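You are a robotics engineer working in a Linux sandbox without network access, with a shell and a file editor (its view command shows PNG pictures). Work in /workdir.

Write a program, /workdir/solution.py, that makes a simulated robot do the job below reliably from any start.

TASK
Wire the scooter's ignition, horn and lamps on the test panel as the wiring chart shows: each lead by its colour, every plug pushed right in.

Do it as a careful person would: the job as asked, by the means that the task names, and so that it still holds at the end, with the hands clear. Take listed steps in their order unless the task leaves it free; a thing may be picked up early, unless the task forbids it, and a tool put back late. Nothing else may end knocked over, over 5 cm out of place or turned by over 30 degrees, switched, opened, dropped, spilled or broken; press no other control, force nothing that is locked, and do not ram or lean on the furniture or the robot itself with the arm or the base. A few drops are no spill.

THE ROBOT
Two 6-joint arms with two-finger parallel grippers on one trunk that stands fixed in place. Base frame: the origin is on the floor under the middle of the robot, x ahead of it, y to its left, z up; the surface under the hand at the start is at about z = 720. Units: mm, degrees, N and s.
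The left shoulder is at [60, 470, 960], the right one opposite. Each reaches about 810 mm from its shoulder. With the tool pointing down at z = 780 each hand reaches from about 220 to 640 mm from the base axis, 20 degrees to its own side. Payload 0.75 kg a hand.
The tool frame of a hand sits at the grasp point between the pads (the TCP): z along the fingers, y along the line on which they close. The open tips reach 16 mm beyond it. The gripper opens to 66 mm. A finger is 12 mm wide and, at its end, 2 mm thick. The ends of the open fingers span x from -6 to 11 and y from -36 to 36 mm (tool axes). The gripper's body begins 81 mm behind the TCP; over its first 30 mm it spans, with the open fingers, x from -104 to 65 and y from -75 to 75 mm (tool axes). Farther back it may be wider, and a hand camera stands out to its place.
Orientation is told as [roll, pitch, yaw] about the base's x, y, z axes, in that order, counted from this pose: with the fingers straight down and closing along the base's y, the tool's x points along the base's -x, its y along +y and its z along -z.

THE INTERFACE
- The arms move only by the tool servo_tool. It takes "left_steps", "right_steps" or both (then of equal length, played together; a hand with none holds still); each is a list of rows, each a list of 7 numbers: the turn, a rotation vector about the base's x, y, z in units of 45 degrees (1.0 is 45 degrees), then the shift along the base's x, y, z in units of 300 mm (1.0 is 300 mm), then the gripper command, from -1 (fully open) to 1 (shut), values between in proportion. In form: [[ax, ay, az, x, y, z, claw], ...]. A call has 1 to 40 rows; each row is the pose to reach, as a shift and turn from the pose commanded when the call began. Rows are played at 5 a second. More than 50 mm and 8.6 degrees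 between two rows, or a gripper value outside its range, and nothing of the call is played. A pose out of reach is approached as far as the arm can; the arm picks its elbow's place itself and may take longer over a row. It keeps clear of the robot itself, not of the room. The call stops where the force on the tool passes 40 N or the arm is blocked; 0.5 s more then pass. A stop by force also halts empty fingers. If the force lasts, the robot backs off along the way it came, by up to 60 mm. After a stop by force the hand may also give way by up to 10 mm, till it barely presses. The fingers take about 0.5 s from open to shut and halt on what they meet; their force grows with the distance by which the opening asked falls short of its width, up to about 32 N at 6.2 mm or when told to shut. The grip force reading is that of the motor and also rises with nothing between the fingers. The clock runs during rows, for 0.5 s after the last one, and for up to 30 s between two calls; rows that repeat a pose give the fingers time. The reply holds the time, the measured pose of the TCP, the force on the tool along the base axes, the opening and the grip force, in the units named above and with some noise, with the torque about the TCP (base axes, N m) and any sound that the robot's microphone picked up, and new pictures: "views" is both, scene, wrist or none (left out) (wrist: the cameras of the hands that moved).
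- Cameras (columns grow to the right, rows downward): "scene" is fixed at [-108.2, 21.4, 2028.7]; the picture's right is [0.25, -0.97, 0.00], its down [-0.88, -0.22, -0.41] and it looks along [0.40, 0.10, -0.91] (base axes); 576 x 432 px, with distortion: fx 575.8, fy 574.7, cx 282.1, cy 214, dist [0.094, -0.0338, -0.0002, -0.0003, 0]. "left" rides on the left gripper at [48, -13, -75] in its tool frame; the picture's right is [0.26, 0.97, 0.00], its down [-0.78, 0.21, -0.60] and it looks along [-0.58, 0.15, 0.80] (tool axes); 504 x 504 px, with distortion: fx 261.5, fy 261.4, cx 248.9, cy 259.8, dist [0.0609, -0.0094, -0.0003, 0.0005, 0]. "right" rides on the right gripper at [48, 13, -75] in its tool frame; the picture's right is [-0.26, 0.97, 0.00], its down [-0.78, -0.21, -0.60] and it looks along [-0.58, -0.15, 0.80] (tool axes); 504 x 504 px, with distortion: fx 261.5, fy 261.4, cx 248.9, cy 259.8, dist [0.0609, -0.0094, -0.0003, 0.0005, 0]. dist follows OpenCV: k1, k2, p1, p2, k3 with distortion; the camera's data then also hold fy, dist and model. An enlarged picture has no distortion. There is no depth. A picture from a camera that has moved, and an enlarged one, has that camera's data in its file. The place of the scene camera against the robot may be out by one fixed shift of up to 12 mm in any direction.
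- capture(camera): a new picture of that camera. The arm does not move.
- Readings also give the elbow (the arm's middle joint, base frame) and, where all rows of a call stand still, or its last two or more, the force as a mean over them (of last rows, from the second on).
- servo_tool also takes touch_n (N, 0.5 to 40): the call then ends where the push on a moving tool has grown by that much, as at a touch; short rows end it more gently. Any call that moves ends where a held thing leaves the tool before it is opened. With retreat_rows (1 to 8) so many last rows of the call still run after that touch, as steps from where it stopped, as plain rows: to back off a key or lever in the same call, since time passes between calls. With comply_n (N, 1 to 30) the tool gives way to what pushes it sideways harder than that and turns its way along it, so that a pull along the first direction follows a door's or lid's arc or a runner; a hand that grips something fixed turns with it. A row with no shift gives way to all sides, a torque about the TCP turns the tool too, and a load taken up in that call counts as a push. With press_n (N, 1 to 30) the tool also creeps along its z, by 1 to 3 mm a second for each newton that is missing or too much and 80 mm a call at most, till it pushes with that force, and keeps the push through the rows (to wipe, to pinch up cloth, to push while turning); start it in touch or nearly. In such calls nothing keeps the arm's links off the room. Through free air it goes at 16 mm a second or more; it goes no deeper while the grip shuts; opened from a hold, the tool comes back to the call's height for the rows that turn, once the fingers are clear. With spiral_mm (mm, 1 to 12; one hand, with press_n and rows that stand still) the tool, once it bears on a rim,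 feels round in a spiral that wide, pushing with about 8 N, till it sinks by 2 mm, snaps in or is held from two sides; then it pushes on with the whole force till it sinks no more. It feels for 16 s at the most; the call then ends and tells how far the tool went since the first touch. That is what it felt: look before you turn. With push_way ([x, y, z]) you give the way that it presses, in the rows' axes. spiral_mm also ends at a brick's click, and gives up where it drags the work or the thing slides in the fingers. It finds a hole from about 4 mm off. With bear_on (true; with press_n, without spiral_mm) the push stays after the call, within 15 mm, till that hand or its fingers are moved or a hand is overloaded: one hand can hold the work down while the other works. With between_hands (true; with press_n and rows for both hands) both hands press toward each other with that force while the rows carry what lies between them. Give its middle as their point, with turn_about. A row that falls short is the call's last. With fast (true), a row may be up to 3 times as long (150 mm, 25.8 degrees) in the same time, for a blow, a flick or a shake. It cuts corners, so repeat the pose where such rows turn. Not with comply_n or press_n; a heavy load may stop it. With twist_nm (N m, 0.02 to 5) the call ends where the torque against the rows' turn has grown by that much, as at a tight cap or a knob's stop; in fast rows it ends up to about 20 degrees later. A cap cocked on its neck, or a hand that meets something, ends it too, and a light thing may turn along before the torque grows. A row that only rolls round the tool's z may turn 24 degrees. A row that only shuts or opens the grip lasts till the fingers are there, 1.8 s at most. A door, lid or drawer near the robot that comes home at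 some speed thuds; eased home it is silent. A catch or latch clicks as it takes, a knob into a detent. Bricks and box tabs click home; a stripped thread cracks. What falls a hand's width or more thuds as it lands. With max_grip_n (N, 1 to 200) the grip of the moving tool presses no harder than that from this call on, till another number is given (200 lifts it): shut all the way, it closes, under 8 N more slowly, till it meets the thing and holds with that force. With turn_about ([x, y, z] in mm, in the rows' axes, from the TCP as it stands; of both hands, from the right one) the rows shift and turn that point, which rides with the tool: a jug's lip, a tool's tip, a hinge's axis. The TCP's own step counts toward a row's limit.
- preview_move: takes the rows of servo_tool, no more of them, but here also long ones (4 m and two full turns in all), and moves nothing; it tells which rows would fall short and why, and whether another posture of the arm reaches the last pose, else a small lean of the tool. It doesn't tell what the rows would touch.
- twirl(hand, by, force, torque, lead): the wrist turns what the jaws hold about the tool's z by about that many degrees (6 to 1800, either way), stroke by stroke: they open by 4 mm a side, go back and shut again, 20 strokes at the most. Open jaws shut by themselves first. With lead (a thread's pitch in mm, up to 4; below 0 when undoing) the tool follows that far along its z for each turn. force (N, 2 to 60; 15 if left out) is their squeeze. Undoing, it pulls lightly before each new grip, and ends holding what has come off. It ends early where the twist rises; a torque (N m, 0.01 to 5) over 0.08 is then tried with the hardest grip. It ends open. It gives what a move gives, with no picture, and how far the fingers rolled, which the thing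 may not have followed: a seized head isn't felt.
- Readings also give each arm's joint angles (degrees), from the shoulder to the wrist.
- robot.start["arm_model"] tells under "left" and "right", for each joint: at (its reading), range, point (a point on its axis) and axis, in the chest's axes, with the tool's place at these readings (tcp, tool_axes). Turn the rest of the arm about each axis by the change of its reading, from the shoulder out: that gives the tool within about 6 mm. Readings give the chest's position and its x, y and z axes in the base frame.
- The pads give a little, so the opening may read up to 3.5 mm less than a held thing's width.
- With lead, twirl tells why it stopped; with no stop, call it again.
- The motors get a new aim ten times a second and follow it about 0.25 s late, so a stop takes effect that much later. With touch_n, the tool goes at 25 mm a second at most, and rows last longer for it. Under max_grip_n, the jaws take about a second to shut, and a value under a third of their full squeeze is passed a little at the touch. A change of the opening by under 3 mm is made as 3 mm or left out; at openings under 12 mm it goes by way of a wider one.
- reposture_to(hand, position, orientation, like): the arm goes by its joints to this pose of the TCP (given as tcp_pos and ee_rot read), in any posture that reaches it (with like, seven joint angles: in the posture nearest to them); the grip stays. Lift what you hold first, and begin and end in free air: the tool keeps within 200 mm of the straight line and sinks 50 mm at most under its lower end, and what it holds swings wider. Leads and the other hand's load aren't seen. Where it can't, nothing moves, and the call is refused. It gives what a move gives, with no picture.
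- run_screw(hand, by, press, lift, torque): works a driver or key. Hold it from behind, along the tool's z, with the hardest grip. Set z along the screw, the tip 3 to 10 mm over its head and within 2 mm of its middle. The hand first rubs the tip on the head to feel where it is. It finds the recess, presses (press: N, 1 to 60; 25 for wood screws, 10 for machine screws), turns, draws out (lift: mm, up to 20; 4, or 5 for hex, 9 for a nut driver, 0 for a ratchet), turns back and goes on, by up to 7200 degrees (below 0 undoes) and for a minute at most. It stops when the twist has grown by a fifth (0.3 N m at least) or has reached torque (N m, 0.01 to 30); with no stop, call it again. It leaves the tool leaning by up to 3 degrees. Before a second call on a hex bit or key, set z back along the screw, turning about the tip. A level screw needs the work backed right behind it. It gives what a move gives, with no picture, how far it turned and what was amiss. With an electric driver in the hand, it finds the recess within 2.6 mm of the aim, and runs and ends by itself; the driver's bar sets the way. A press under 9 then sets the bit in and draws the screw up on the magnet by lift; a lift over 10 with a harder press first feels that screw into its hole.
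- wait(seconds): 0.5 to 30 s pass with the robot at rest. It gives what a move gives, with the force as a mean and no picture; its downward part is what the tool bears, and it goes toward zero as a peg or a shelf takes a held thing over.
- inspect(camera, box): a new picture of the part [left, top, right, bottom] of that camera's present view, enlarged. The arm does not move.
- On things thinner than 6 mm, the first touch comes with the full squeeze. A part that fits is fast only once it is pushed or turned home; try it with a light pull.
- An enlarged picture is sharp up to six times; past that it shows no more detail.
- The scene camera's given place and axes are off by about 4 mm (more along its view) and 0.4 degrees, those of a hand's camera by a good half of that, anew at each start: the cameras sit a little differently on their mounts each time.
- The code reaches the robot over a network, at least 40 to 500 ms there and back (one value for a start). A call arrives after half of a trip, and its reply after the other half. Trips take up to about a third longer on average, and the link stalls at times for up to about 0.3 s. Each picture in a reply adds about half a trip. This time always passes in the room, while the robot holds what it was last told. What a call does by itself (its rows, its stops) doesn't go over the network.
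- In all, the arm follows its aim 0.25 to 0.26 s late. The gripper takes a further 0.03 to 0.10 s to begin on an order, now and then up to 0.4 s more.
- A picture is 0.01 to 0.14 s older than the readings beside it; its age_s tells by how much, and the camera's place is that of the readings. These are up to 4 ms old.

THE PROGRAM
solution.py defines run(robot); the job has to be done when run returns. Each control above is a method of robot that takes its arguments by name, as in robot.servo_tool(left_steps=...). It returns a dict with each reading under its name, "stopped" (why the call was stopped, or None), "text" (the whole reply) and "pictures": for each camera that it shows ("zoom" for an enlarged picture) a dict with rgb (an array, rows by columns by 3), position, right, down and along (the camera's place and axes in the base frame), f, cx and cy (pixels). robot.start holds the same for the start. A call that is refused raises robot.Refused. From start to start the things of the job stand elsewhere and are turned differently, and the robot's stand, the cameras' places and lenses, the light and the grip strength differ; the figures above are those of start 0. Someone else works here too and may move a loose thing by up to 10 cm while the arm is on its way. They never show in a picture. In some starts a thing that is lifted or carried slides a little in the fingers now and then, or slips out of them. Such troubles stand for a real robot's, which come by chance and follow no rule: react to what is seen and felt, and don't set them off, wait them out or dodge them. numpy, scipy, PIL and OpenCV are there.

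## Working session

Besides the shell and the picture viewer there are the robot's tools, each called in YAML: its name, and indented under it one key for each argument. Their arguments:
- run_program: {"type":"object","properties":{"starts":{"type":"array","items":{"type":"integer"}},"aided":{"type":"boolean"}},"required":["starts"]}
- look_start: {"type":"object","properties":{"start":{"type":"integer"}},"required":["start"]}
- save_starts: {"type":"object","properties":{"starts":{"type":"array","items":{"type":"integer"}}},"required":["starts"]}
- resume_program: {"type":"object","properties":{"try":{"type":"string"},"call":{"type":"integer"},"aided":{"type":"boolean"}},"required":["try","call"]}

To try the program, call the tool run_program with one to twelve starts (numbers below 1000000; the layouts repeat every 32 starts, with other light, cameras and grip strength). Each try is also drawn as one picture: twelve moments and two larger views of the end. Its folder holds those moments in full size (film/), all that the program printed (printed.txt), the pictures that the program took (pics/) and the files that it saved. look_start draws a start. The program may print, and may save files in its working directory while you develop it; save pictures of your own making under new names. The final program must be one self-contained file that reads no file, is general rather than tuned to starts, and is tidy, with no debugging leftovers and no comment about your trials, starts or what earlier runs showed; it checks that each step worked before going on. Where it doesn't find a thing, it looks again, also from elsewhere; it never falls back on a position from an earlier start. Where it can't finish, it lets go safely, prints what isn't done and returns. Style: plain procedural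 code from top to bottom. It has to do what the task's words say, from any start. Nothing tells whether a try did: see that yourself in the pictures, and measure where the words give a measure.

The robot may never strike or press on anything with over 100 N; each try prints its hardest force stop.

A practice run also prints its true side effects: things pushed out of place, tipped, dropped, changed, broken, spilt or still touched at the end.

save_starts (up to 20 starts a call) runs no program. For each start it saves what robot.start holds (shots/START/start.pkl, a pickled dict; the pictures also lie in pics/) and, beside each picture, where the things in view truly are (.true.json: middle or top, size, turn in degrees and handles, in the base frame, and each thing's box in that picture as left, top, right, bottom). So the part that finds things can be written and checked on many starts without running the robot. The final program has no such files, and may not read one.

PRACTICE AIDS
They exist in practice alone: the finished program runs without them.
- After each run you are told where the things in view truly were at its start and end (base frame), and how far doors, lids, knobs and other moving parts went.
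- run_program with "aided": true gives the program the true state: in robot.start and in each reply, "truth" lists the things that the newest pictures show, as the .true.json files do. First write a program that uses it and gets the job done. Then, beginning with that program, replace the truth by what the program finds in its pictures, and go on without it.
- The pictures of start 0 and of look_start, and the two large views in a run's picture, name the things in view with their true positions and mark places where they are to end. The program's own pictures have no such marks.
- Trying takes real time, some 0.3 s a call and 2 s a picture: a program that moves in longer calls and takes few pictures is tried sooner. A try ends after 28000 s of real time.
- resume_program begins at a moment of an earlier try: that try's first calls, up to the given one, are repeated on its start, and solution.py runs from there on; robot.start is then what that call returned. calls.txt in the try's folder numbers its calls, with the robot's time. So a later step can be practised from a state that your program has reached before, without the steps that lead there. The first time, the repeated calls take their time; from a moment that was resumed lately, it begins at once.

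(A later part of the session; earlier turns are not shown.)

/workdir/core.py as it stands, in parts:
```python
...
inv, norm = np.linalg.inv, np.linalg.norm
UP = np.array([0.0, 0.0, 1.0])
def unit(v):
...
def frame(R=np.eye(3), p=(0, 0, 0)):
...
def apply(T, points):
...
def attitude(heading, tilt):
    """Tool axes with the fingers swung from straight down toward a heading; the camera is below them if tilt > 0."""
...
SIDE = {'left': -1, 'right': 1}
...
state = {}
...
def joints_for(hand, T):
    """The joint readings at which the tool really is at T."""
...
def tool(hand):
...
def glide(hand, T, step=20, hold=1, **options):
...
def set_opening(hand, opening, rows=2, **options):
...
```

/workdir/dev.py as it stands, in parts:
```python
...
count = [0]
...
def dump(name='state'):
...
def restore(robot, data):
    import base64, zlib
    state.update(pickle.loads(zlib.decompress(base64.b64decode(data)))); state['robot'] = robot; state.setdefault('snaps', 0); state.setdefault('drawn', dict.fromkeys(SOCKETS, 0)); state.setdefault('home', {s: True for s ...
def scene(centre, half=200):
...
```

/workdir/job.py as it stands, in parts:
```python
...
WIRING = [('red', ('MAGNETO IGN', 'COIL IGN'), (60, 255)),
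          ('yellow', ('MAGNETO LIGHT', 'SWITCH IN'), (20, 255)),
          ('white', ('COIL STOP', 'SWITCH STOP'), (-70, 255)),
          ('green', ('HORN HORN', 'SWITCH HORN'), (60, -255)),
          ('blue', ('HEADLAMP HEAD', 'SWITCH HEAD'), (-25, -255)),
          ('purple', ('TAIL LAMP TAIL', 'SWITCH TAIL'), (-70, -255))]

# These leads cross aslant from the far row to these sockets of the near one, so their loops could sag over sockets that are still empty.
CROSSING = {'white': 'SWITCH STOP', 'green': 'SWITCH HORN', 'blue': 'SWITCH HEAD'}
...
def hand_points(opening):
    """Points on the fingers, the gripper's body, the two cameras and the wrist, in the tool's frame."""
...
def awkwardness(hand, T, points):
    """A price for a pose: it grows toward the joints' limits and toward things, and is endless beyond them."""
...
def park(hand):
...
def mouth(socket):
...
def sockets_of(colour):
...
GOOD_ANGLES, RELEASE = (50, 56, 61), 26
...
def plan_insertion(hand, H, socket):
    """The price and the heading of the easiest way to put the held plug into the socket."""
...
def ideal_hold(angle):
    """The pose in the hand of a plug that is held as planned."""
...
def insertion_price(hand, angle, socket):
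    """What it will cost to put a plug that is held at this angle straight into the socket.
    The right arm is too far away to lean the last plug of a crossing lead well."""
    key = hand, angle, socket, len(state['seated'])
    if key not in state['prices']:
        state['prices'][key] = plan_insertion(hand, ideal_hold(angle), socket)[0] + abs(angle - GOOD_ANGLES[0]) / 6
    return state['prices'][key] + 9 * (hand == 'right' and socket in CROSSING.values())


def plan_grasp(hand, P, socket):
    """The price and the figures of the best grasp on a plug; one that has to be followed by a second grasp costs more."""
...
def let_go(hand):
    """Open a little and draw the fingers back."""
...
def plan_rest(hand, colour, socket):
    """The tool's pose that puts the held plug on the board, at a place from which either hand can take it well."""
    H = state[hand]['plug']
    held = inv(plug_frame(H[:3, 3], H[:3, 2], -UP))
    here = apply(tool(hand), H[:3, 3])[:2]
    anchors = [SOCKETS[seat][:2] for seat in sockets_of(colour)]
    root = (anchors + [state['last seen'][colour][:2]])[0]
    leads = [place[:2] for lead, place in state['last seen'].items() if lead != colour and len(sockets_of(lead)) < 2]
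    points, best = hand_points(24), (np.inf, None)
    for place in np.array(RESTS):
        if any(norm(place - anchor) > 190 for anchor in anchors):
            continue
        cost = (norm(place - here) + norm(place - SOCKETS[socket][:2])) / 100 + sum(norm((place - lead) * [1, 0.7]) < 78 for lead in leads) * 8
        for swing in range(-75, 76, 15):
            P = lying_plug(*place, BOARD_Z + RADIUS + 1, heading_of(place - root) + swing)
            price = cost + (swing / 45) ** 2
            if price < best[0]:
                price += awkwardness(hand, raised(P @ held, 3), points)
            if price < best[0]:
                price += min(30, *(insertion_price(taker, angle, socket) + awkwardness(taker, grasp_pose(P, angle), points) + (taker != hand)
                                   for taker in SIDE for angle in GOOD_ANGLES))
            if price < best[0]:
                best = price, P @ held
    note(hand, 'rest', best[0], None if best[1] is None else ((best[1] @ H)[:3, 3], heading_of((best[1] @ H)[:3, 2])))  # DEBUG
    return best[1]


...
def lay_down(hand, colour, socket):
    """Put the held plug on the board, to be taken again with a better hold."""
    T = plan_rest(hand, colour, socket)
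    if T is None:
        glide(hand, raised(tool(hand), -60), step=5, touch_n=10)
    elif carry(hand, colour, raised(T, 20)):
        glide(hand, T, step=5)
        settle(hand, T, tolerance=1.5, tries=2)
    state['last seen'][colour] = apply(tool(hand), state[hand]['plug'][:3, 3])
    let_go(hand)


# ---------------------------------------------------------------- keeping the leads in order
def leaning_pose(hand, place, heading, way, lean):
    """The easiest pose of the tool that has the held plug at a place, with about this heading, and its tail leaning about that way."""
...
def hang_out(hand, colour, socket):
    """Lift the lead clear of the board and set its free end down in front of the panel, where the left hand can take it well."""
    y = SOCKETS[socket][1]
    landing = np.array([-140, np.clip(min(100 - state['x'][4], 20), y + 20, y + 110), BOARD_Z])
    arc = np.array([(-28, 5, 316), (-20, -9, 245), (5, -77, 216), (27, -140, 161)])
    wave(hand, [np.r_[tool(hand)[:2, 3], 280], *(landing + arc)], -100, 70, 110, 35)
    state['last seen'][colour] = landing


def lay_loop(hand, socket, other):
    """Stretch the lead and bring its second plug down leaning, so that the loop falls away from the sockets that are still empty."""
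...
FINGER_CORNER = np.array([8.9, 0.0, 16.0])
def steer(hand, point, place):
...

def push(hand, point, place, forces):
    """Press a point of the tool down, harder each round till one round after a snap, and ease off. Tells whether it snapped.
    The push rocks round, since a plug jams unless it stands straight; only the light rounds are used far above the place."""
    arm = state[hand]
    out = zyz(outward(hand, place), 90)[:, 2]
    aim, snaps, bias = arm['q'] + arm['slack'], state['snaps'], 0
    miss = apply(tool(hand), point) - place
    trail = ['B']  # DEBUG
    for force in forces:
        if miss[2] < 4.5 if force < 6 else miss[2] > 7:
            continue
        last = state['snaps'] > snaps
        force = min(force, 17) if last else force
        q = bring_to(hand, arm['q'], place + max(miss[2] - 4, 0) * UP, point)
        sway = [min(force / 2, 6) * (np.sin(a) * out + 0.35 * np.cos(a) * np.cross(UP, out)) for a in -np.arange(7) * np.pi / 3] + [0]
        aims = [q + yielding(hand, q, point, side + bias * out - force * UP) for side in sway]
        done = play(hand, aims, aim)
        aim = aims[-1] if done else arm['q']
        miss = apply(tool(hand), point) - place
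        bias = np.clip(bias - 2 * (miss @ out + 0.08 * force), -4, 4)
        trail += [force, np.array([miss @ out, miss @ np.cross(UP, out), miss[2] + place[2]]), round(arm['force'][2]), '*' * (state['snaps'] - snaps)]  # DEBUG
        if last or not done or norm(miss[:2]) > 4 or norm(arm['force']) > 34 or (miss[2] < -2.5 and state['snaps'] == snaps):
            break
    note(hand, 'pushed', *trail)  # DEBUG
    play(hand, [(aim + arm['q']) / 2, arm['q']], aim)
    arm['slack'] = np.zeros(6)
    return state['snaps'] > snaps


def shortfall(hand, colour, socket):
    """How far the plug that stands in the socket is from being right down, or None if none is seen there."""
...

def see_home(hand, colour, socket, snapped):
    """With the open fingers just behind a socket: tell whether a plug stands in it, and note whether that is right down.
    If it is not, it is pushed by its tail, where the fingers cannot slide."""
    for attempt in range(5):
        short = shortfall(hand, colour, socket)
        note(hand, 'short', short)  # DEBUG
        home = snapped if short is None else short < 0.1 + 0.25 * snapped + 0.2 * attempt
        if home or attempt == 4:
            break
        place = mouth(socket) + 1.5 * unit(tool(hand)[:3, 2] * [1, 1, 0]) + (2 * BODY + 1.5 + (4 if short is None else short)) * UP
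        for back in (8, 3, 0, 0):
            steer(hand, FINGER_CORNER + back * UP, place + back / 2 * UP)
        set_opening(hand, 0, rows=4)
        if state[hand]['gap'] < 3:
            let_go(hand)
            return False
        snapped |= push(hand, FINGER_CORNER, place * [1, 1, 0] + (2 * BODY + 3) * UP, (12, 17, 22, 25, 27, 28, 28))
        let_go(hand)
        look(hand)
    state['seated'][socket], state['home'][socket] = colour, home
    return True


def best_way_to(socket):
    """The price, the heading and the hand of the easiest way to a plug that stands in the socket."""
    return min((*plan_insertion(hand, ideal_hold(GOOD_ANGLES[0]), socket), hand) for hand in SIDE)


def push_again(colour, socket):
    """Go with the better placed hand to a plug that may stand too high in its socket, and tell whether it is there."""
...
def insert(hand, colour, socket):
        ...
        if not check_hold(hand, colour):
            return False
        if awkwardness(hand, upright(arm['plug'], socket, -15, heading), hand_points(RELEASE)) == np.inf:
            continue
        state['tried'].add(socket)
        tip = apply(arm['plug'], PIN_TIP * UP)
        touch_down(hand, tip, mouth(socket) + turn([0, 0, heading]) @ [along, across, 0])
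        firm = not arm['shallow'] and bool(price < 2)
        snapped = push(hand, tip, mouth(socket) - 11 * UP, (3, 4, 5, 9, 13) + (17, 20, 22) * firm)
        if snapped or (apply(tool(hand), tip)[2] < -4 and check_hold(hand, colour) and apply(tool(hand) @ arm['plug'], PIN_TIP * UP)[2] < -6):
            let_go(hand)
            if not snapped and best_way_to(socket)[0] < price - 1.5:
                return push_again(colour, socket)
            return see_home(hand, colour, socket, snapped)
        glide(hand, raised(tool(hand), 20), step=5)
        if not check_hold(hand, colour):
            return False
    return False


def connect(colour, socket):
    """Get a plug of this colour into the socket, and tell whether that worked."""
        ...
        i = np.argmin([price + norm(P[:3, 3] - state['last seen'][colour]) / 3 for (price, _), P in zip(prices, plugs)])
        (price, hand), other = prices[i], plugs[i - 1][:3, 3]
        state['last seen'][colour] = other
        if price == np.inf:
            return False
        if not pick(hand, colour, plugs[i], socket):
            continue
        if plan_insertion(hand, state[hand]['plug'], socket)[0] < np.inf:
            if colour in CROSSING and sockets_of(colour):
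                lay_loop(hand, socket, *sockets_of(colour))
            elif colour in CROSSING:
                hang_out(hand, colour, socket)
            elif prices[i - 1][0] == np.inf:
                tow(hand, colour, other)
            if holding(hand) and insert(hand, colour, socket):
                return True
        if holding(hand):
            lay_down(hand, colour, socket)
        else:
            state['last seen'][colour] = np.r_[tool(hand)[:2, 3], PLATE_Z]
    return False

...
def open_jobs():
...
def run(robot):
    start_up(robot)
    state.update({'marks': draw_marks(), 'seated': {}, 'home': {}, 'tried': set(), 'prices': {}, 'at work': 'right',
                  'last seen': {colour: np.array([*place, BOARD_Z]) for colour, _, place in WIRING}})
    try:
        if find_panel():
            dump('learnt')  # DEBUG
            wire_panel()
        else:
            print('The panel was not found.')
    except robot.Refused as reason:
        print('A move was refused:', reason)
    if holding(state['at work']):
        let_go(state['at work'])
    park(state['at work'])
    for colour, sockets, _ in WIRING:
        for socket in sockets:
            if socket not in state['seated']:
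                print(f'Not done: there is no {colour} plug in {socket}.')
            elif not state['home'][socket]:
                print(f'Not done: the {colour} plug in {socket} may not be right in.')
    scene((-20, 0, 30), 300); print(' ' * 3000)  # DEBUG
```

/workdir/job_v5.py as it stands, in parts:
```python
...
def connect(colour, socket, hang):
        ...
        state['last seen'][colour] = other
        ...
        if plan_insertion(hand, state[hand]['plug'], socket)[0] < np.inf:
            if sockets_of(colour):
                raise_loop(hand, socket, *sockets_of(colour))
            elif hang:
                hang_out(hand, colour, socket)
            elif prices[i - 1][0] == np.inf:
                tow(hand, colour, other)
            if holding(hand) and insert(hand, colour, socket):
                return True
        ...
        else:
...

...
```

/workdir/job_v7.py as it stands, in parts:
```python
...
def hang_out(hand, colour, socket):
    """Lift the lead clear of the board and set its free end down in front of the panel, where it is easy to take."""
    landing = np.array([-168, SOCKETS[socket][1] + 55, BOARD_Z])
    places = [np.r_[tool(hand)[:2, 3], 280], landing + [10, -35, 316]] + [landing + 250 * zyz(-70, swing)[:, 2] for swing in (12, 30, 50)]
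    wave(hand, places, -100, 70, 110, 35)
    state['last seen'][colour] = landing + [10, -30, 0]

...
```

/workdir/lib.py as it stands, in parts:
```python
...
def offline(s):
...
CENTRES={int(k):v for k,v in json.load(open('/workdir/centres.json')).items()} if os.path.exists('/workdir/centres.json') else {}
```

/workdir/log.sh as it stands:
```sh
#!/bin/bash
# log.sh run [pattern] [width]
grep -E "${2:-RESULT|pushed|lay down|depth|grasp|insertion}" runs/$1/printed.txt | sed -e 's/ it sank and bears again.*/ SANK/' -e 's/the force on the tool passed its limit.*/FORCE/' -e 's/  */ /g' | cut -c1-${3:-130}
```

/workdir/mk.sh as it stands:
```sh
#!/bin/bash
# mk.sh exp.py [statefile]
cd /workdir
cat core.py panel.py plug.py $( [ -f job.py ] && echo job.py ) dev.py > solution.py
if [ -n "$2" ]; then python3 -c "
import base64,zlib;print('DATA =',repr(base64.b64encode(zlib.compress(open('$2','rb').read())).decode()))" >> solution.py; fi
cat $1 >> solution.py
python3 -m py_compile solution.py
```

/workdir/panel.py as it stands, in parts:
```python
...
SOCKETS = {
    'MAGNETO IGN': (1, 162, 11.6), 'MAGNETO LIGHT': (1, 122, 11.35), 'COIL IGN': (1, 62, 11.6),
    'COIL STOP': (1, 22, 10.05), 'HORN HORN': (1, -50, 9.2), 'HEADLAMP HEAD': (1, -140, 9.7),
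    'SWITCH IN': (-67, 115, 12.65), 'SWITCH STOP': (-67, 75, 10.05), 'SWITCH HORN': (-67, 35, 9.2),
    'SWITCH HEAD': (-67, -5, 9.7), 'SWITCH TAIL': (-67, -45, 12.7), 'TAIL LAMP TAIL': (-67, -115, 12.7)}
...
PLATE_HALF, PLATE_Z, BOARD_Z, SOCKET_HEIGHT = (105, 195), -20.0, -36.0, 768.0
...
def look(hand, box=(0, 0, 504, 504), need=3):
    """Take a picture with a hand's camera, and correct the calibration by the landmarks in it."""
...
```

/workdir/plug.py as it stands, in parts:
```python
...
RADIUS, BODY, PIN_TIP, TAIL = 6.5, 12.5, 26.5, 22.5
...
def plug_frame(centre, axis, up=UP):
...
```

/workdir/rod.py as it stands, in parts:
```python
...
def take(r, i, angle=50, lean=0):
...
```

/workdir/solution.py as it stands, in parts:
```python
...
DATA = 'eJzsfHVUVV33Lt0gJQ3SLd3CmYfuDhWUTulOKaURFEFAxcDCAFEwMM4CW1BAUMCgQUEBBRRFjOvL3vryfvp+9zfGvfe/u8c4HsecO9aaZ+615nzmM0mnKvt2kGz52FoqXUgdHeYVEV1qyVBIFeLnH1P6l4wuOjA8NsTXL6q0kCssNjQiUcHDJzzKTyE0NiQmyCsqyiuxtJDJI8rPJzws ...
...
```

```bash
cd /workdir && cp job.py job_v8.py && python3 - <<'E'
s=open('job.py').read()
def rep(a,b):
    global s
    assert s.count(a)==1,(a,s.count(a)); s=s.replace(a,b)
rep("+ 9 * (hand == 'right'","+ 5 * (hand == 'right'")
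rep('''# These leads cross aslant''','''# The free ends of these leads would be dragged to awkward places, and are therefore set down on purpose.
HUNG_OUT = ('white', 'green', 'blue', 'purple')

# These leads cross aslant''')
rep('''    """Lift the lead clear of the board and set its free end down in front of the panel, where the left hand can take it well."""
    y = SOCKETS[socket][1]
    landing = np.array([-140, np.clip(min(100 - state['x'][4], 20), y + 20, y + 110), BOARD_Z])
''','''    """Lift the lead clear of the board and set its free end down in front of the panel, where it is easy to take."""
    x, y, _ = SOCKETS[socket]
    nearest, farthest = y + np.sqrt(np.array([142.5, 180]) ** 2 - (x + 140) ** 2)
    landing = np.array([-140, np.clip(min(100 - state['x'][4], 20), nearest, farthest), BOARD_Z])
''')
rep('''            if colour in CROSSING and sockets_of(colour):
                lay_loop(hand, socket, *sockets_of(colour))
            elif colour in CROSSING:
                hang_out(hand, colour, socket)
            elif prices[i - 1][0] == np.inf:
''','''            if sockets_of(colour):
                if colour in CROSSING:
                    lay_loop(hand, socket, *sockets_of(colour))
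            elif colour in HUNG_OUT:
                hang_out(hand, colour, socket)
            elif prices[i - 1][0] == np.inf:
''')
# pushes
rep('''def push(hand, point, place, forces):
    """Press a point of the tool down, harder each round till one round after a snap, and ease off. Tells whether it snapped.
''','''def push(hand, point, place, forces, closing, width=0.35):
    """Press a point of the tool down, harder each round, with a closing round after a snap, and ease off. Tells whether it snapped.
''')
rep("        force = min(force, 17) if last else force\n","        force = closing if last else force\n")
rep("np.sin(a) * out + 0.35 * np.cos(a)","np.sin(a) * out + width * np.cos(a)")
rep("(3, 4, 5, 9, 13) + (17, 20, 22) * firm)","(3, 4, 5, 9, 13) + (17, 20, 22) * firm, 17 if firm else 13)")
old=s[s.index("def see_home("):s.index("def best_way_to")]
rep(old,'''def withdraw(hand):
    """Draw the fingers back along themselves, since a finger that rises under the arch of a lead catches on it."""
    poses = [tool(hand) @ frame(p=-back * UP) for back in (32, 22, 12)]
    T = next((T for T in poses if awkwardness(hand, T, hand_points(RELEASE)) < np.inf), poses[-1])
    note(hand, 'withdraw', norm(T[:3, 3] - tool(hand)[:3, 3]))  # DEBUG
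    glide(hand, T, step=12, hold=0)


def see_home(hand, colour, socket, snapped):
    """With the open fingers just behind a socket: tell whether a plug stands in it, and note whether that is right down.
    If it is not, it is pushed by its tail, where the fingers cannot slide."""
    lowest = np.inf
    for attempt in range(5):
        short = shortfall(hand, colour, socket)
        note(hand, 'short', short)  # DEBUG
        home = snapped if short is None else short < 0.1 + 0.25 * snapped + 0.15 * attempt
        if home or attempt == 4:
            state['seated'][socket], state['home'][socket] = colour, home
            break
        lowest = min(lowest, 4 if short is None else short)
        place = mouth(socket) + 1.5 * unit(tool(hand)[:3, 2] * [1, 1, 0]) + (2 * BODY + 1.5 + lowest) * UP
        for back in (8, 3, 0, 0):
            steer(hand, FINGER_CORNER + back * UP, place + back / 2 * UP)
        set_opening(hand, 0, rows=4)
        if state[hand]['gap'] < 3:
            let_go(hand)
            break
        forces = (12, 17, 22, 25, 27, 28, 28)
        snapped |= push(hand, FINGER_CORNER, place * [1, 1, 0] + (2 * BODY + 3) * UP, forces, 25, 0.35 if attempt == 0 else 0.8)
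        let_go(hand)
        look(hand)
    withdraw(hand)
    return socket in state['seated']


''')
rep('''            if not snapped and best_way_to(socket)[0] < price - 1.5:
                return push_again(colour, socket)
''','''            if not snapped and best_way_to(socket)[0] < price - 1.5:
                withdraw(hand)
                return push_again(colour, socket)
''')
# rests
rep('''        cost = (norm(place - here) + norm(place - SOCKETS[socket][:2])) / 100 + sum(norm((place - lead) * [1, 0.7]) < 78 for lead in leads) * 8
        for swing in range(-75, 76, 15):
''','''        cost = (norm(place - here) + norm(place - SOCKETS[socket][:2])) / 100
        cost += 8 * sum(norm((place - lead) * [1, 0.7]) < 78 for lead in leads)
        cost += 8 * sum(norm(place - used) < 50 for used in state['rests'].get(socket, ()))
        for swing in (-15, 0, 15) if anchors else range(-75, 76, 15):
''')
rep('''    """The tool's pose that puts the held plug on the board, at a place from which either hand can take it well."""''',
'''    """The tool's pose that puts the held plug on the board, at a new place from which a hand can take it well.
    If the other end is plugged in, the lead swings the plug back into line with itself, so it is laid that way."""''')
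rep('''    state['last seen'][colour] = apply(tool(hand), state[hand]['plug'][:3, 3])
    let_go(hand)
''','''    state['last seen'][colour] = apply(tool(hand), state[hand]['plug'][:3, 3])
    state['rests'].setdefault(socket, []).append(state['last seen'][colour][:2])
    let_go(hand)
''')
rep("'tried': set(), 'prices': {},","'tried': set(), 'prices': {}, 'rests': {},")
open('job.py','w').write(s)
d=open('dev.py').read()
d=d.replace("state.setdefault('snaps', 0);","state.setdefault('snaps', 0); state.setdefault('rests', {});")
open('dev.py','w').write(d)
E
cat > t39.py <<'E'
exec(open('/workdir/lib.py').read())
import sys
def note(*a,**k): pass
for s in eval(sys.argv[1]):
    offline(s); state['seated']={k:'red' for k in SOCKETS if 'TAIL' not in k}; state['last seen']={}
    out=' first l%.1f/%d r%.1f/%d'%(*plan_insertion('left',ideal_hold(56),'TAIL LAMP TAIL'),*plan_insertion('right',ideal_hold(56),'TAIL LAMP TAIL'))
    hand='right'; state[hand]['plug']=H=ideal_hold(56)
    state[hand]['q']=joints_for(hand,frame(attitude(90,40),(-70,-263,10)))
    def wave(hand,places,level,*lean):
        global out
        out+=' hang '+''.join('-' if leaning_pose(hand,p,*lean) is None else '+' for p in places)
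    hang_out(hand,'x','TAIL LAMP TAIL'); y=state['last seen']['x'][1]
    state['seated']['TAIL LAMP TAIL']='x'
    P=plug_frame((-132,y,-26),unit([-.5,.85,-.2]))
    for hand in SIDE:
        out+=' %s G%.1f I%.1f/%d'%(hand[0],plan_grasp(hand,P,'SWITCH TAIL')[0],*plan_insertion(hand,ideal_hold(53),'SWITCH TAIL'))
    print(s,CENTRES[s],'y=%d'%y,out,flush=True)
E
(python3 t39.py "range(16)" > tmp/a.txt &  python3 t39.py "range(16,32)" > tmp/b.txt; wait); cat tmp/a.txt tmp/b.txt
```

```text
0 [399.0, 127.0] y=7  first l7.3/-115 r1.1/90 hang +++++ l G20.3 I9.0/65 r G20.1 I4.0/90
1 [541.0, 147.0] y=7  first l0.6/-5 r0.5/20 hang +++++ l G7.9 I0.2/20 r Ginf I2.8/25
2 [490.0, 91.0] y=9  first l0.8/-20 r0.1/20 hang +++++ l G8.6 I0.5/15 r G10.2 I0.3/20
3 [396.0, 81.0] y=19  first l7.4/-115 r1.2/95 hang +++++ l G25.8 Iinf/-130 r G17.7 I3.8/90
4 [436.0, 136.0] y=7  first l3.9/-40 r1.1/85 hang +++++ l G12.3 I3.1/35 r G15.0 I3.3/35
5 [385.0, 132.0] y=7  first l7.3/-115 r1.1/90 hang +++++ l G21.7 I7.5/65 r G22.9 I4.1/90
6 [444.0, 183.0] y=7  first l1.7/35 r0.9/35 hang +++++ l G10.0 I1.6/35 r G18.9 I3.0/35
7 [433.0, 134.0] y=7  first l4.4/-40 r1.1/85 hang +++++ l G13.0 I3.2/40 r G15.4 I3.6/40
8 [393.0, 106.0] y=7  first l7.3/-115 r1.1/90 hang +++++ l G27.2 Iinf/-130 r G19.0 I3.9/90
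9 [484.0, 92.0] y=8  first l0.8/-15 r0.1/20 hang +++++ l G8.4 I0.5/15 r G9.8 I0.2/20
10 [446.0, 173.0] y=7  first l1.7/35 r0.5/35 hang +++++ l G10.0 I1.4/30 r G17.9 I2.7/30
11 [444.0, 99.0] y=7  first l1.6/-35 r1.0/85 hang +++++ l G12.7 I2.5/25 r G11.4 I2.0/30
12 [394.0, 100.0] y=7  first l7.3/-115 r1.1/90 hang +++++ l G26.9 Iinf/-130 r G18.8 I3.9/90
13 [541.0, 97.0] y=7  first l1.0/-20 r0.2/15 hang +++++ l G10.0 I0.9/15 r G12.9 I0.9/20
14 [389.0, 145.0] y=7  first l7.3/-115 r1.1/90 hang +++++ l G19.3 I6.1/65 r G21.7 I4.2/90
15 [445.0, 107.0] y=7  first l1.4/-35 r0.8/35 hang +++++ l G12.0 I2.2/25 r G11.7 I1.8/30
16 [493.0, 88.0] y=12  first l0.8/-20 r0.1/20 hang +++++ l G8.5 I0.6/15 r G10.2 I0.2/20
17 [489.0, 47.0] y=20  first l1.2/-25 r0.1/20 hang +++++ l G9.7 I1.4/5 r G7.2 I0.1/20
18 [440.0, 141.0] y=7  first l3.3/-35 r1.0/40 hang +++++ l G11.3 I2.2/35 r G14.6 I2.5/35
19 [441.0, 169.0] y=7  first l2.8/40 r1.1/40 hang +++++ l G10.4 I1.8/35 r G17.6 I2.8/35
20 [487.0, 106.0] y=7  first l0.7/-10 r0.1/20 hang +++++ l G8.1 I0.3/15 r G11.1 I0.4/25
21 [496.0, 127.0] y=7  first l0.6/-5 r0.1/20 hang +++++ l G7.7 I0.2/20 r G13.4 I0.9/25
22 [437.0, 127.0] y=7  first l3.2/-40 r1.1/85 hang +++++ l G12.5 I3.1/35 r G14.3 I3.1/35
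23 [386.0, 163.0] y=7  first l7.3/-115 r1.2/95 hang +++++ l G18.7 I4.7/65 r Ginf I4.4/90
24 [441.0, 73.0] y=20  first l1.9/-40 r1.0/85 hang +++++ l G12.4 I3.9/25 r G10.9 I2.3/35
25 [433.0, 66.0] y=20  first l2.7/-40 r1.1/90 hang +++++ l G14.0 I6.3/30 r G12.7 I3.4/40
26 [439.0, 127.0] y=7  first l2.9/-40 r1.0/40 hang +++++ l G12.1 I2.6/35 r G13.9 I2.7/35
27 [485.0, 81.0] y=19  first l0.8/-20 r0.1/20 hang +++++ l G7.8 I0.7/15 r G9.0 I0.1/20
28 [490.0, 85.0] y=15  first l0.8/-20 r0.1/20 hang +++++ l G8.4 I0.6/15 r G9.8 I0.2/20
29 [437.0, 117.0] y=7  first l2.7/-40 r1.0/85 hang +++++ l G13.0 I3.3/35 r G13.2 I3.1/35
30 [546.0, 104.0] y=7  first l1.0/-15 r0.2/20 hang +++++ l G9.8 I0.8/15 r G14.6 I1.2/25
31 [495.0, 85.0] y=15  first l0.8/-20 r0.1/20 hang +++++ l G8.5 I0.7/15 r G9.9 I0.2/20
```

```bash
cd /workdir && python3 - <<'E'
s=open('job.py').read()
def rep(a,b):
    global s
    assert s.count(a)==1,(a,s.count(a)); s=s.replace(a,b)
rep('''# The free ends of these leads would be dragged to awkward places, and are therefore set down on purpose.
HUNG_OUT = ('white', 'green', 'blue', 'purple')

''','')
rep('''    x, y, _ = SOCKETS[socket]
    nearest, farthest = y + np.sqrt(np.array([142.5, 180]) ** 2 - (x + 140) ** 2)
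    landing = np.array([-140, np.clip(min(100 - state['x'][4], 20), nearest, farthest), BOARD_Z])
''','''    y = SOCKETS[socket][1]
    landing = np.array([-145, np.clip(min(100 - state['x'][4], 20), y + 20, y + 110), BOARD_Z])
''')
rep('''            if sockets_of(colour):
                if colour in CROSSING:
                    lay_loop(hand, socket, *sockets_of(colour))
            elif colour in HUNG_OUT:
''','''            if colour in CROSSING and sockets_of(colour):
                lay_loop(hand, socket, *sockets_of(colour))
            elif colour in CROSSING:
''')
rep("('TAIL LAMP TAIL', 'SWITCH TAIL'), (-70, -255))","('TAIL LAMP TAIL', 'SWITCH TAIL'), (-118, -255))")
open('job.py','w').write(s)
E
cat > e22.py <<'E'


def run(robot):
    restore(robot, DATA)
    for colour, _, place in WIRING[5:]: state['last seen'][colour] = np.array([*place, BOARD_Z])
    withdraw(state['at work'])
    for colour, socket in open_jobs():
        print('RESULT', colour, socket, connect(colour, socket), state['home'].get(socket)); scene((-60, -130, 30), 240); dump(socket.replace(' ', '_'))
    park(state['at work'])
    scene((-20, 0, 30), 300)
E
./mk.sh e22.py runs/035_start67/SWITCH_HEAD.pkl; grep -n " 91[12]\.[0-9] s" runs/035_start65/calls.txt
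```

```text
517:517 911.2 s servo_tool
518:518 911.5 s inspect
519:519 911.9 s inspect
```

resume_program:
  try: "runs/035_start67"
  call: 497

```text
start 67: the program ran to its end; ended at 967 s after 72 calls; force stops 1, the hardest at 40 N; side effects: none; picture: runs/037_start67/film.png
truly, at the start (base frame, mm): red lead middle [483.0, 416.0, 735.0]; red plug middle [459.0, 332.0, 739.0], turned 0.0 degrees; red plug middle [507.0, 332.0, 739.0], turned 0.0 degrees; yellow lead middle [394.0, 416.0, 735.0]; yellow plug middle [369.0, 333.0, 739.0], turned 0.0 degrees; yellow plug middle [417.0, 332.0, 739.0], turned 0.0 degrees; white lead middle [303.0, 417.0, 735.0]; white plug middle [279.0, 333.0, 739.0], turned 0.0 degrees; white plug middle [327.0, 333.0, 739.0], turned 0.0 degrees; green lead middle [479.0, -253.0, 735.0]; green plug middle [455.0, -169.0, 739.0], turned 0.0 degrees; green plug middle [503.0, -169.0, 739.0], turned 0.0 degrees; blue lead middle [389.0, -252.0, 735.0]; blue plug middle [365.0, -168.0, 739.0], turned 0.0 degrees; blue plug middle [413.0, -169.0, 739.0], turned 0.0 degrees; purple lead middle [298.0, -252.0, 735.0]
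truly, at the end (base frame, mm): red lead middle [434.0, 205.0, 837.0]; red plug middle [396.0, 244.0, 779.0], turned -160.0 degrees; red plug middle [395.0, 144.0, 779.0], turned -120.0 degrees; yellow lead middle [373.0, 224.0, 853.0]; yellow plug middle [328.0, 197.0, 779.0], turned -151.0 degrees; yellow plug middle [395.0, 204.0, 779.0], turned -165.0 degrees; white lead middle [381.0, 154.0, 801.0]; white plug middle [327.0, 157.0, 779.0], turned 87.0 degrees; white plug middle [395.0, 104.0, 779.0], turned -151.0 degrees; green lead middle [394.0, 78.0, 797.0]; green plug middle [394.0, 32.0, 781.0], turned 16.0 degrees; green plug middle [327.0, 117.0, 779.0], turned -126.0 degrees; blue lead middle [382.0, 14.0, 798.0]; blue plug middle [394.0, -58.0, 779.0], turned 21.0 degrees; blue plug middle [327.0, 77.0, 779.0], turned -67.0 degrees; purple lead middle [337.0, 21.0, 789.0]
4 0.5 -13.5] 21 * 17 [-0.4 0.5 -13.6] 17 * | -68 -125 24 q 47 34 115 115 34 -143 g 12.7
 909.4 r plug p010 purple 0.56 0.72 [-67.7 -116.5 13.1] [0.01 0.04 -1.00] | -68 -137 40 q 45 31 117 112 34 -140 g 25.8
 909.4 r short  0.08 | -68 -137 40 q 45 31 117 112 34 -140 g 25.8
 909.4 r withdraw  32.00 | -68 -137 40 q 45 31 117 112 34 -140 g 25.8
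RESULT purple TAIL LAMP TAIL True True
 911.0 l scene p011 | -94 356 271 q -9 -20 114 4 88 -7 g 65.7
dumped TAIL_LAMP_TAIL at 911.0
 916.6 r overlook p012 [-69.5 -252.0 -27.7] 11 | -63 -246 153 q 48 15 97 0 70 2 g 65.7
 916.6 r plug p013 purple 0.99 0.94 [-59.2 -209.8 -22.9] [-0.62 -0.66 -0.42] | -63 -246 153 q 48 15 97 0 70 2 g 65.7
 916.6 l options  ((8.67, right)) | -94 356 271 q -9 -20 114 4 88 -7 g 65.7
 916.6 r grasp  8.67 (32, 50, -24, 0) [-59.2 -209.8 -22.9] -133.06 | -63 -246 153 q 48 15 97 0 70 2 g 65.7
 921.9 r plug p014 purple 0.99 0.90 [-58.9 -210.4 -23.7] [-0.63 -0.67 -0.39] | -39 -215 25 q 41 45 77 17 80 -23 g 31.7
 923.9 r plug p015 purple 0.99 0.86 [-59.2 -210.1 -24.3] [-0.63 -0.67 -0.39] | -52 -211 -6 q 42 49 76 18 79 -23 g 31.7
 927.8 r down  [-0.1 -0.1 -1.4 1.2 -1.1 -4.5] | -50 -209 -9 q 42 49 76 18 79 -24 g 33.1
 928.6 r STOP  [1.1 2.0 -0.6] stopped in row 1 (right hand): the force on the tool passed its limit at 40 N (the readings are from | -51 -209 -12 q 42 50 76 18 78 -23 g 12.9
 930.0 r held p016 0.77 1.60 True [1.3 0.1 14.2] 53.12 | -51 -210 19 q 42 46 76 17 81 -22 g 12.7
 930.0 r insertion  4.01 90 | -51 -210 19 q 42 46 76 17 81 -22 g 12.7
 936.0 r held p017 0.78 0.21 True [1.2 0.1 14.4] 53.92 | -64 -53 58 q 51 37 99 96 33 -120 g 12.7
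 937.6 r over p018 13 | -67 -56 47 q 51 38 101 101 33 -127 g 12.7
 937.6 r held p019 0.76 0.03 True [1.2 0.1 14.4] 54.00 | -67 -56 47 q 51 38 101 101 33 -127 g 12.7
 943.6 r enter  [-0.5 -1.7 1.1] [0.5 -0.1 2.6] [0.81 -0.22 -0.50] [0.2 0.6 -1.2] | -67 -56 35 q 51 40 99 100 34 -125 g 12.7
 952.6 r pushed  B 3 [0.5 0.3 -5.7] 5  4 [0.7 0.1 -8.9] 9  9 [0.4 0.0 -12.4] 9  13 [-0.4 0.0 -14.2] 9 * | -66 -56 22 q 50 42 99 102 34 -128 g 12.7
 956.8 r plug p020 purple 0.45 0.59 [-67.0 -45.8 12.3] [-0.00 0.02 -1.00] | -64 -65 40 q 49 39 101 99 35 -126 g 25.8
 956.8 r short  -0.42 | -64 -65 40 q 49 39 101 99 35 -126 g 25.8
 956.8 r withdraw  32.00 | -64 -65 40 q 49 39 101 99 35 -126 g 25.8
RESULT purple SWITCH TAIL True True
 959.8 l scene p021 | -94 356 271 q -9 -20 114 4 88 -7 g 65.7
dumped SWITCH_TAIL at 959.8
 966.3 l scene p022 | -94 356 271 q -9 -20 114 4 88 -7 g 65.7
```

```bash
cd /workdir && ./log.sh 035_start67 "." 260 | sed -n '/RESULT purple SWITCH TAIL/,$p' | cut -c1-260 | grep -v "plug p.* \(red\|yellow\|white\|blue\|purple\)" | head -50; python3 show.py 035_start67 3 620 97 98 99
```

```text
RESULT purple SWITCH TAIL True True
1101.6 l scene p179 | -94 356 270 q -9 -19 114 4 88 -7 g 65.7
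dumped SWITCH_TAIL at 1101.6
1108.0 r check p180 -100 0 25 | -54 -130 191 q 56 21 81 0 65 2 g 65.9
1108.0 r plug p181 green 1.00 0.73 [0.8 -49.8 14.8] [0.00 0.00 -1.00] | -54 -130 191 q 56 21 81 0 65 2 g 65.9
1108.0 r checked HORN HORN 2.26 | -54 -130 191 q 56 21 81 0 65 2 g 65.9
1108.0 r checked HEADLAMP HEAD None | -54 -130 191 q 56 21 81 0 65 2 g 65.9
1108.0 r checked TAIL LAMP TAIL None | -54 -130 191 q 56 21 81 0 65 2 g 65.9
1108.0 r checked SWITCH TAIL 0.49 | -54 -130 191 q 56 21 81 0 65 2 g 65.9
1113.3 r check p185 0 0 25 | -53 -32 184 q 61 41 49 0 77 2 g 65.9
1113.3 r checked COIL IGN 1.33 | -53 -32 184 q 61 41 49 0 77 2 g 65.9
1113.3 r checked COIL STOP 0.50 | -53 -32 184 q 61 41 49 0 77 2 g 65.9
1113.3 r plug p188 green 1.00 0 [-67.0 35.0 13.5] [-0.00 -0.00 -1.00] | -53 -32 184 q 61 41 49 0 77 2 g 65.9
1113.3 r checked SWITCH HORN None | -53 -32 184 q 61 41 49 0 77 2 g 65.9
1113.3 r checked SWITCH HEAD None | -53 -31 184 q 61 41 49 0 77 2 g 65.9
1123.7 l check p190 110 0 30 | -62 138 185 q -44 -1 114 5 55 2 g 65.7
1123.7 l checked MAGNETO IGN None | -62 137 185 q -44 -1 114 5 55 2 g 65.7
1123.7 l checked MAGNETO LIGHT 1.01 | -62 137 185 q -44 -1 114 5 55 2 g 65.7
1123.7 l checked SWITCH IN None | -62 137 185 q -44 -1 114 5 55 2 g 65.7
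1123.7 l checked SWITCH STOP None | -62 137 185 q -44 -1 114 5 55 2 g 65.7
1129.4 l check p195 -100 60 33 | -72 -101 180 q -68 43 48 20 87 -67 g 65.7
1129.4 l checked HEADLAMP HEAD 0.12 | -72 -101 180 q -68 43 48 20 87 -67 g 65.7
1129.4 l checked TAIL LAMP TAIL None | -72 -101 180 q -68 43 48 20 87 -67 g 65.7
1133.3 l check p198 0 60 30 | -70 -5 194 q -63 22 81 20 74 -71 g 65.7
1133.3 l plug p199 green 1.00 0 [-67.0 35.0 13.5] [-0.00 -0.00 -1.00] | -70 -5 194 q -63 22 81 20 74 -71 g 65.7
1133.3 l checked SWITCH HORN None | -70 -5 194 q -63 22 81 20 74 -71 g 65.7
1133.3 l checked SWITCH HEAD None | -70 -5 194 q -63 22 81 20 74 -71 g 65.7
1137.0 l check p201 110 60 14 | -70 99 192 q -56 7 102 20 68 -76 g 65.7
1137.0 l checked MAGNETO IGN 0.47 | -70 99 192 q -56 7 102 20 68 -76 g 65.7
1137.0 l checked SWITCH IN None | -70 99 192 q -56 7 102 20 68 -76 g 65.7
1137.0 l checked SWITCH STOP None | -70 99 192 q -56 7 102 20 68 -76 g 65.7
1146.2 r check p205 -100 -60 23 | -72 -101 178 q 65 32 66 -15 80 73 g 65.9
1146.2 r checked TAIL LAMP TAIL None | -72 -101 178 q 65 32 66 -15 80 73 g 65.9
1149.3 r check p207 0 -60 30 | -118 0 171 q 77 48 42 -29 85 80 g 65.9
1149.3 r plug p208 green 0.97 0.71 [-66.5 35.3 12.1] [0.00 -0.00 -1.00] | -118 0 171 q 77 48 42 -29 85 80 g 65.9
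1149.3 r checked SWITCH HORN 0.32 | -118 0 171 q 77 48 42 -29 85 80 g 65.9
1149.3 r checked SWITCH HEAD 0.35 | -118 0 171 q 77 48 42 -29 85 80 g 65.9
1161.5 l check p210 110 -60 23 | -28 147 183 q -32 8 103 -11 68 80 g 65.7
1161.5 l checked SWITCH IN None | -28 147 183 q -32 8 103 -11 68 80 g 65.7
1161.5 l checked SWITCH STOP 0.01 | -28 147 183 q -32 8 103 -11 68 80 g 65.7
1161.5 l unseen (SWITCH IN, TAIL LAMP TAIL) (HORN HORN) | -28 147 183 q -32 8 103 -11 68 80 g 65.7
1175.9 r plug p213 green 0.79 0.72 [0.7 -49.9 14.5] [0.01 0.01 -1.00] | -25 -56 39 q 69 44 88 -75 39 108 g 24.3
1175.9 r short 1.91 | -25 -56 39 q 69 44 88 -75 39 108 g 24.3
1198.4 r pushed B 12 [0.9 -0.2 26.5] 13 17 [0.7 -0.4 26.2] 15 22 [1.1 -0.8 26.4] 24 25 [1.2 -0.9 26.3] 28 27 [1.4 -1.0 26.2] 30 28 [1.5 -1.0 26.3] 31 28 [1.5 -1.0 26.2] 30 | -3 -52 43 q 66 45 87 -82 36 115 g 6.7
1202.3 r plug p214 green 0.92 0.64 [1.4 -50.1 12.2] [-0.01 0.01 -1.00] | -11 -53 61 q 67 42 89 -81 37 114 g 25.6
1202.3 r short -0.10 | -11 -53 61 q 67 42 89 -81 37 114 g 25.6
1208.8 l scene p215 | -94 360 264 q -10 -20 116 6 86 -7 g 65.7
 
```

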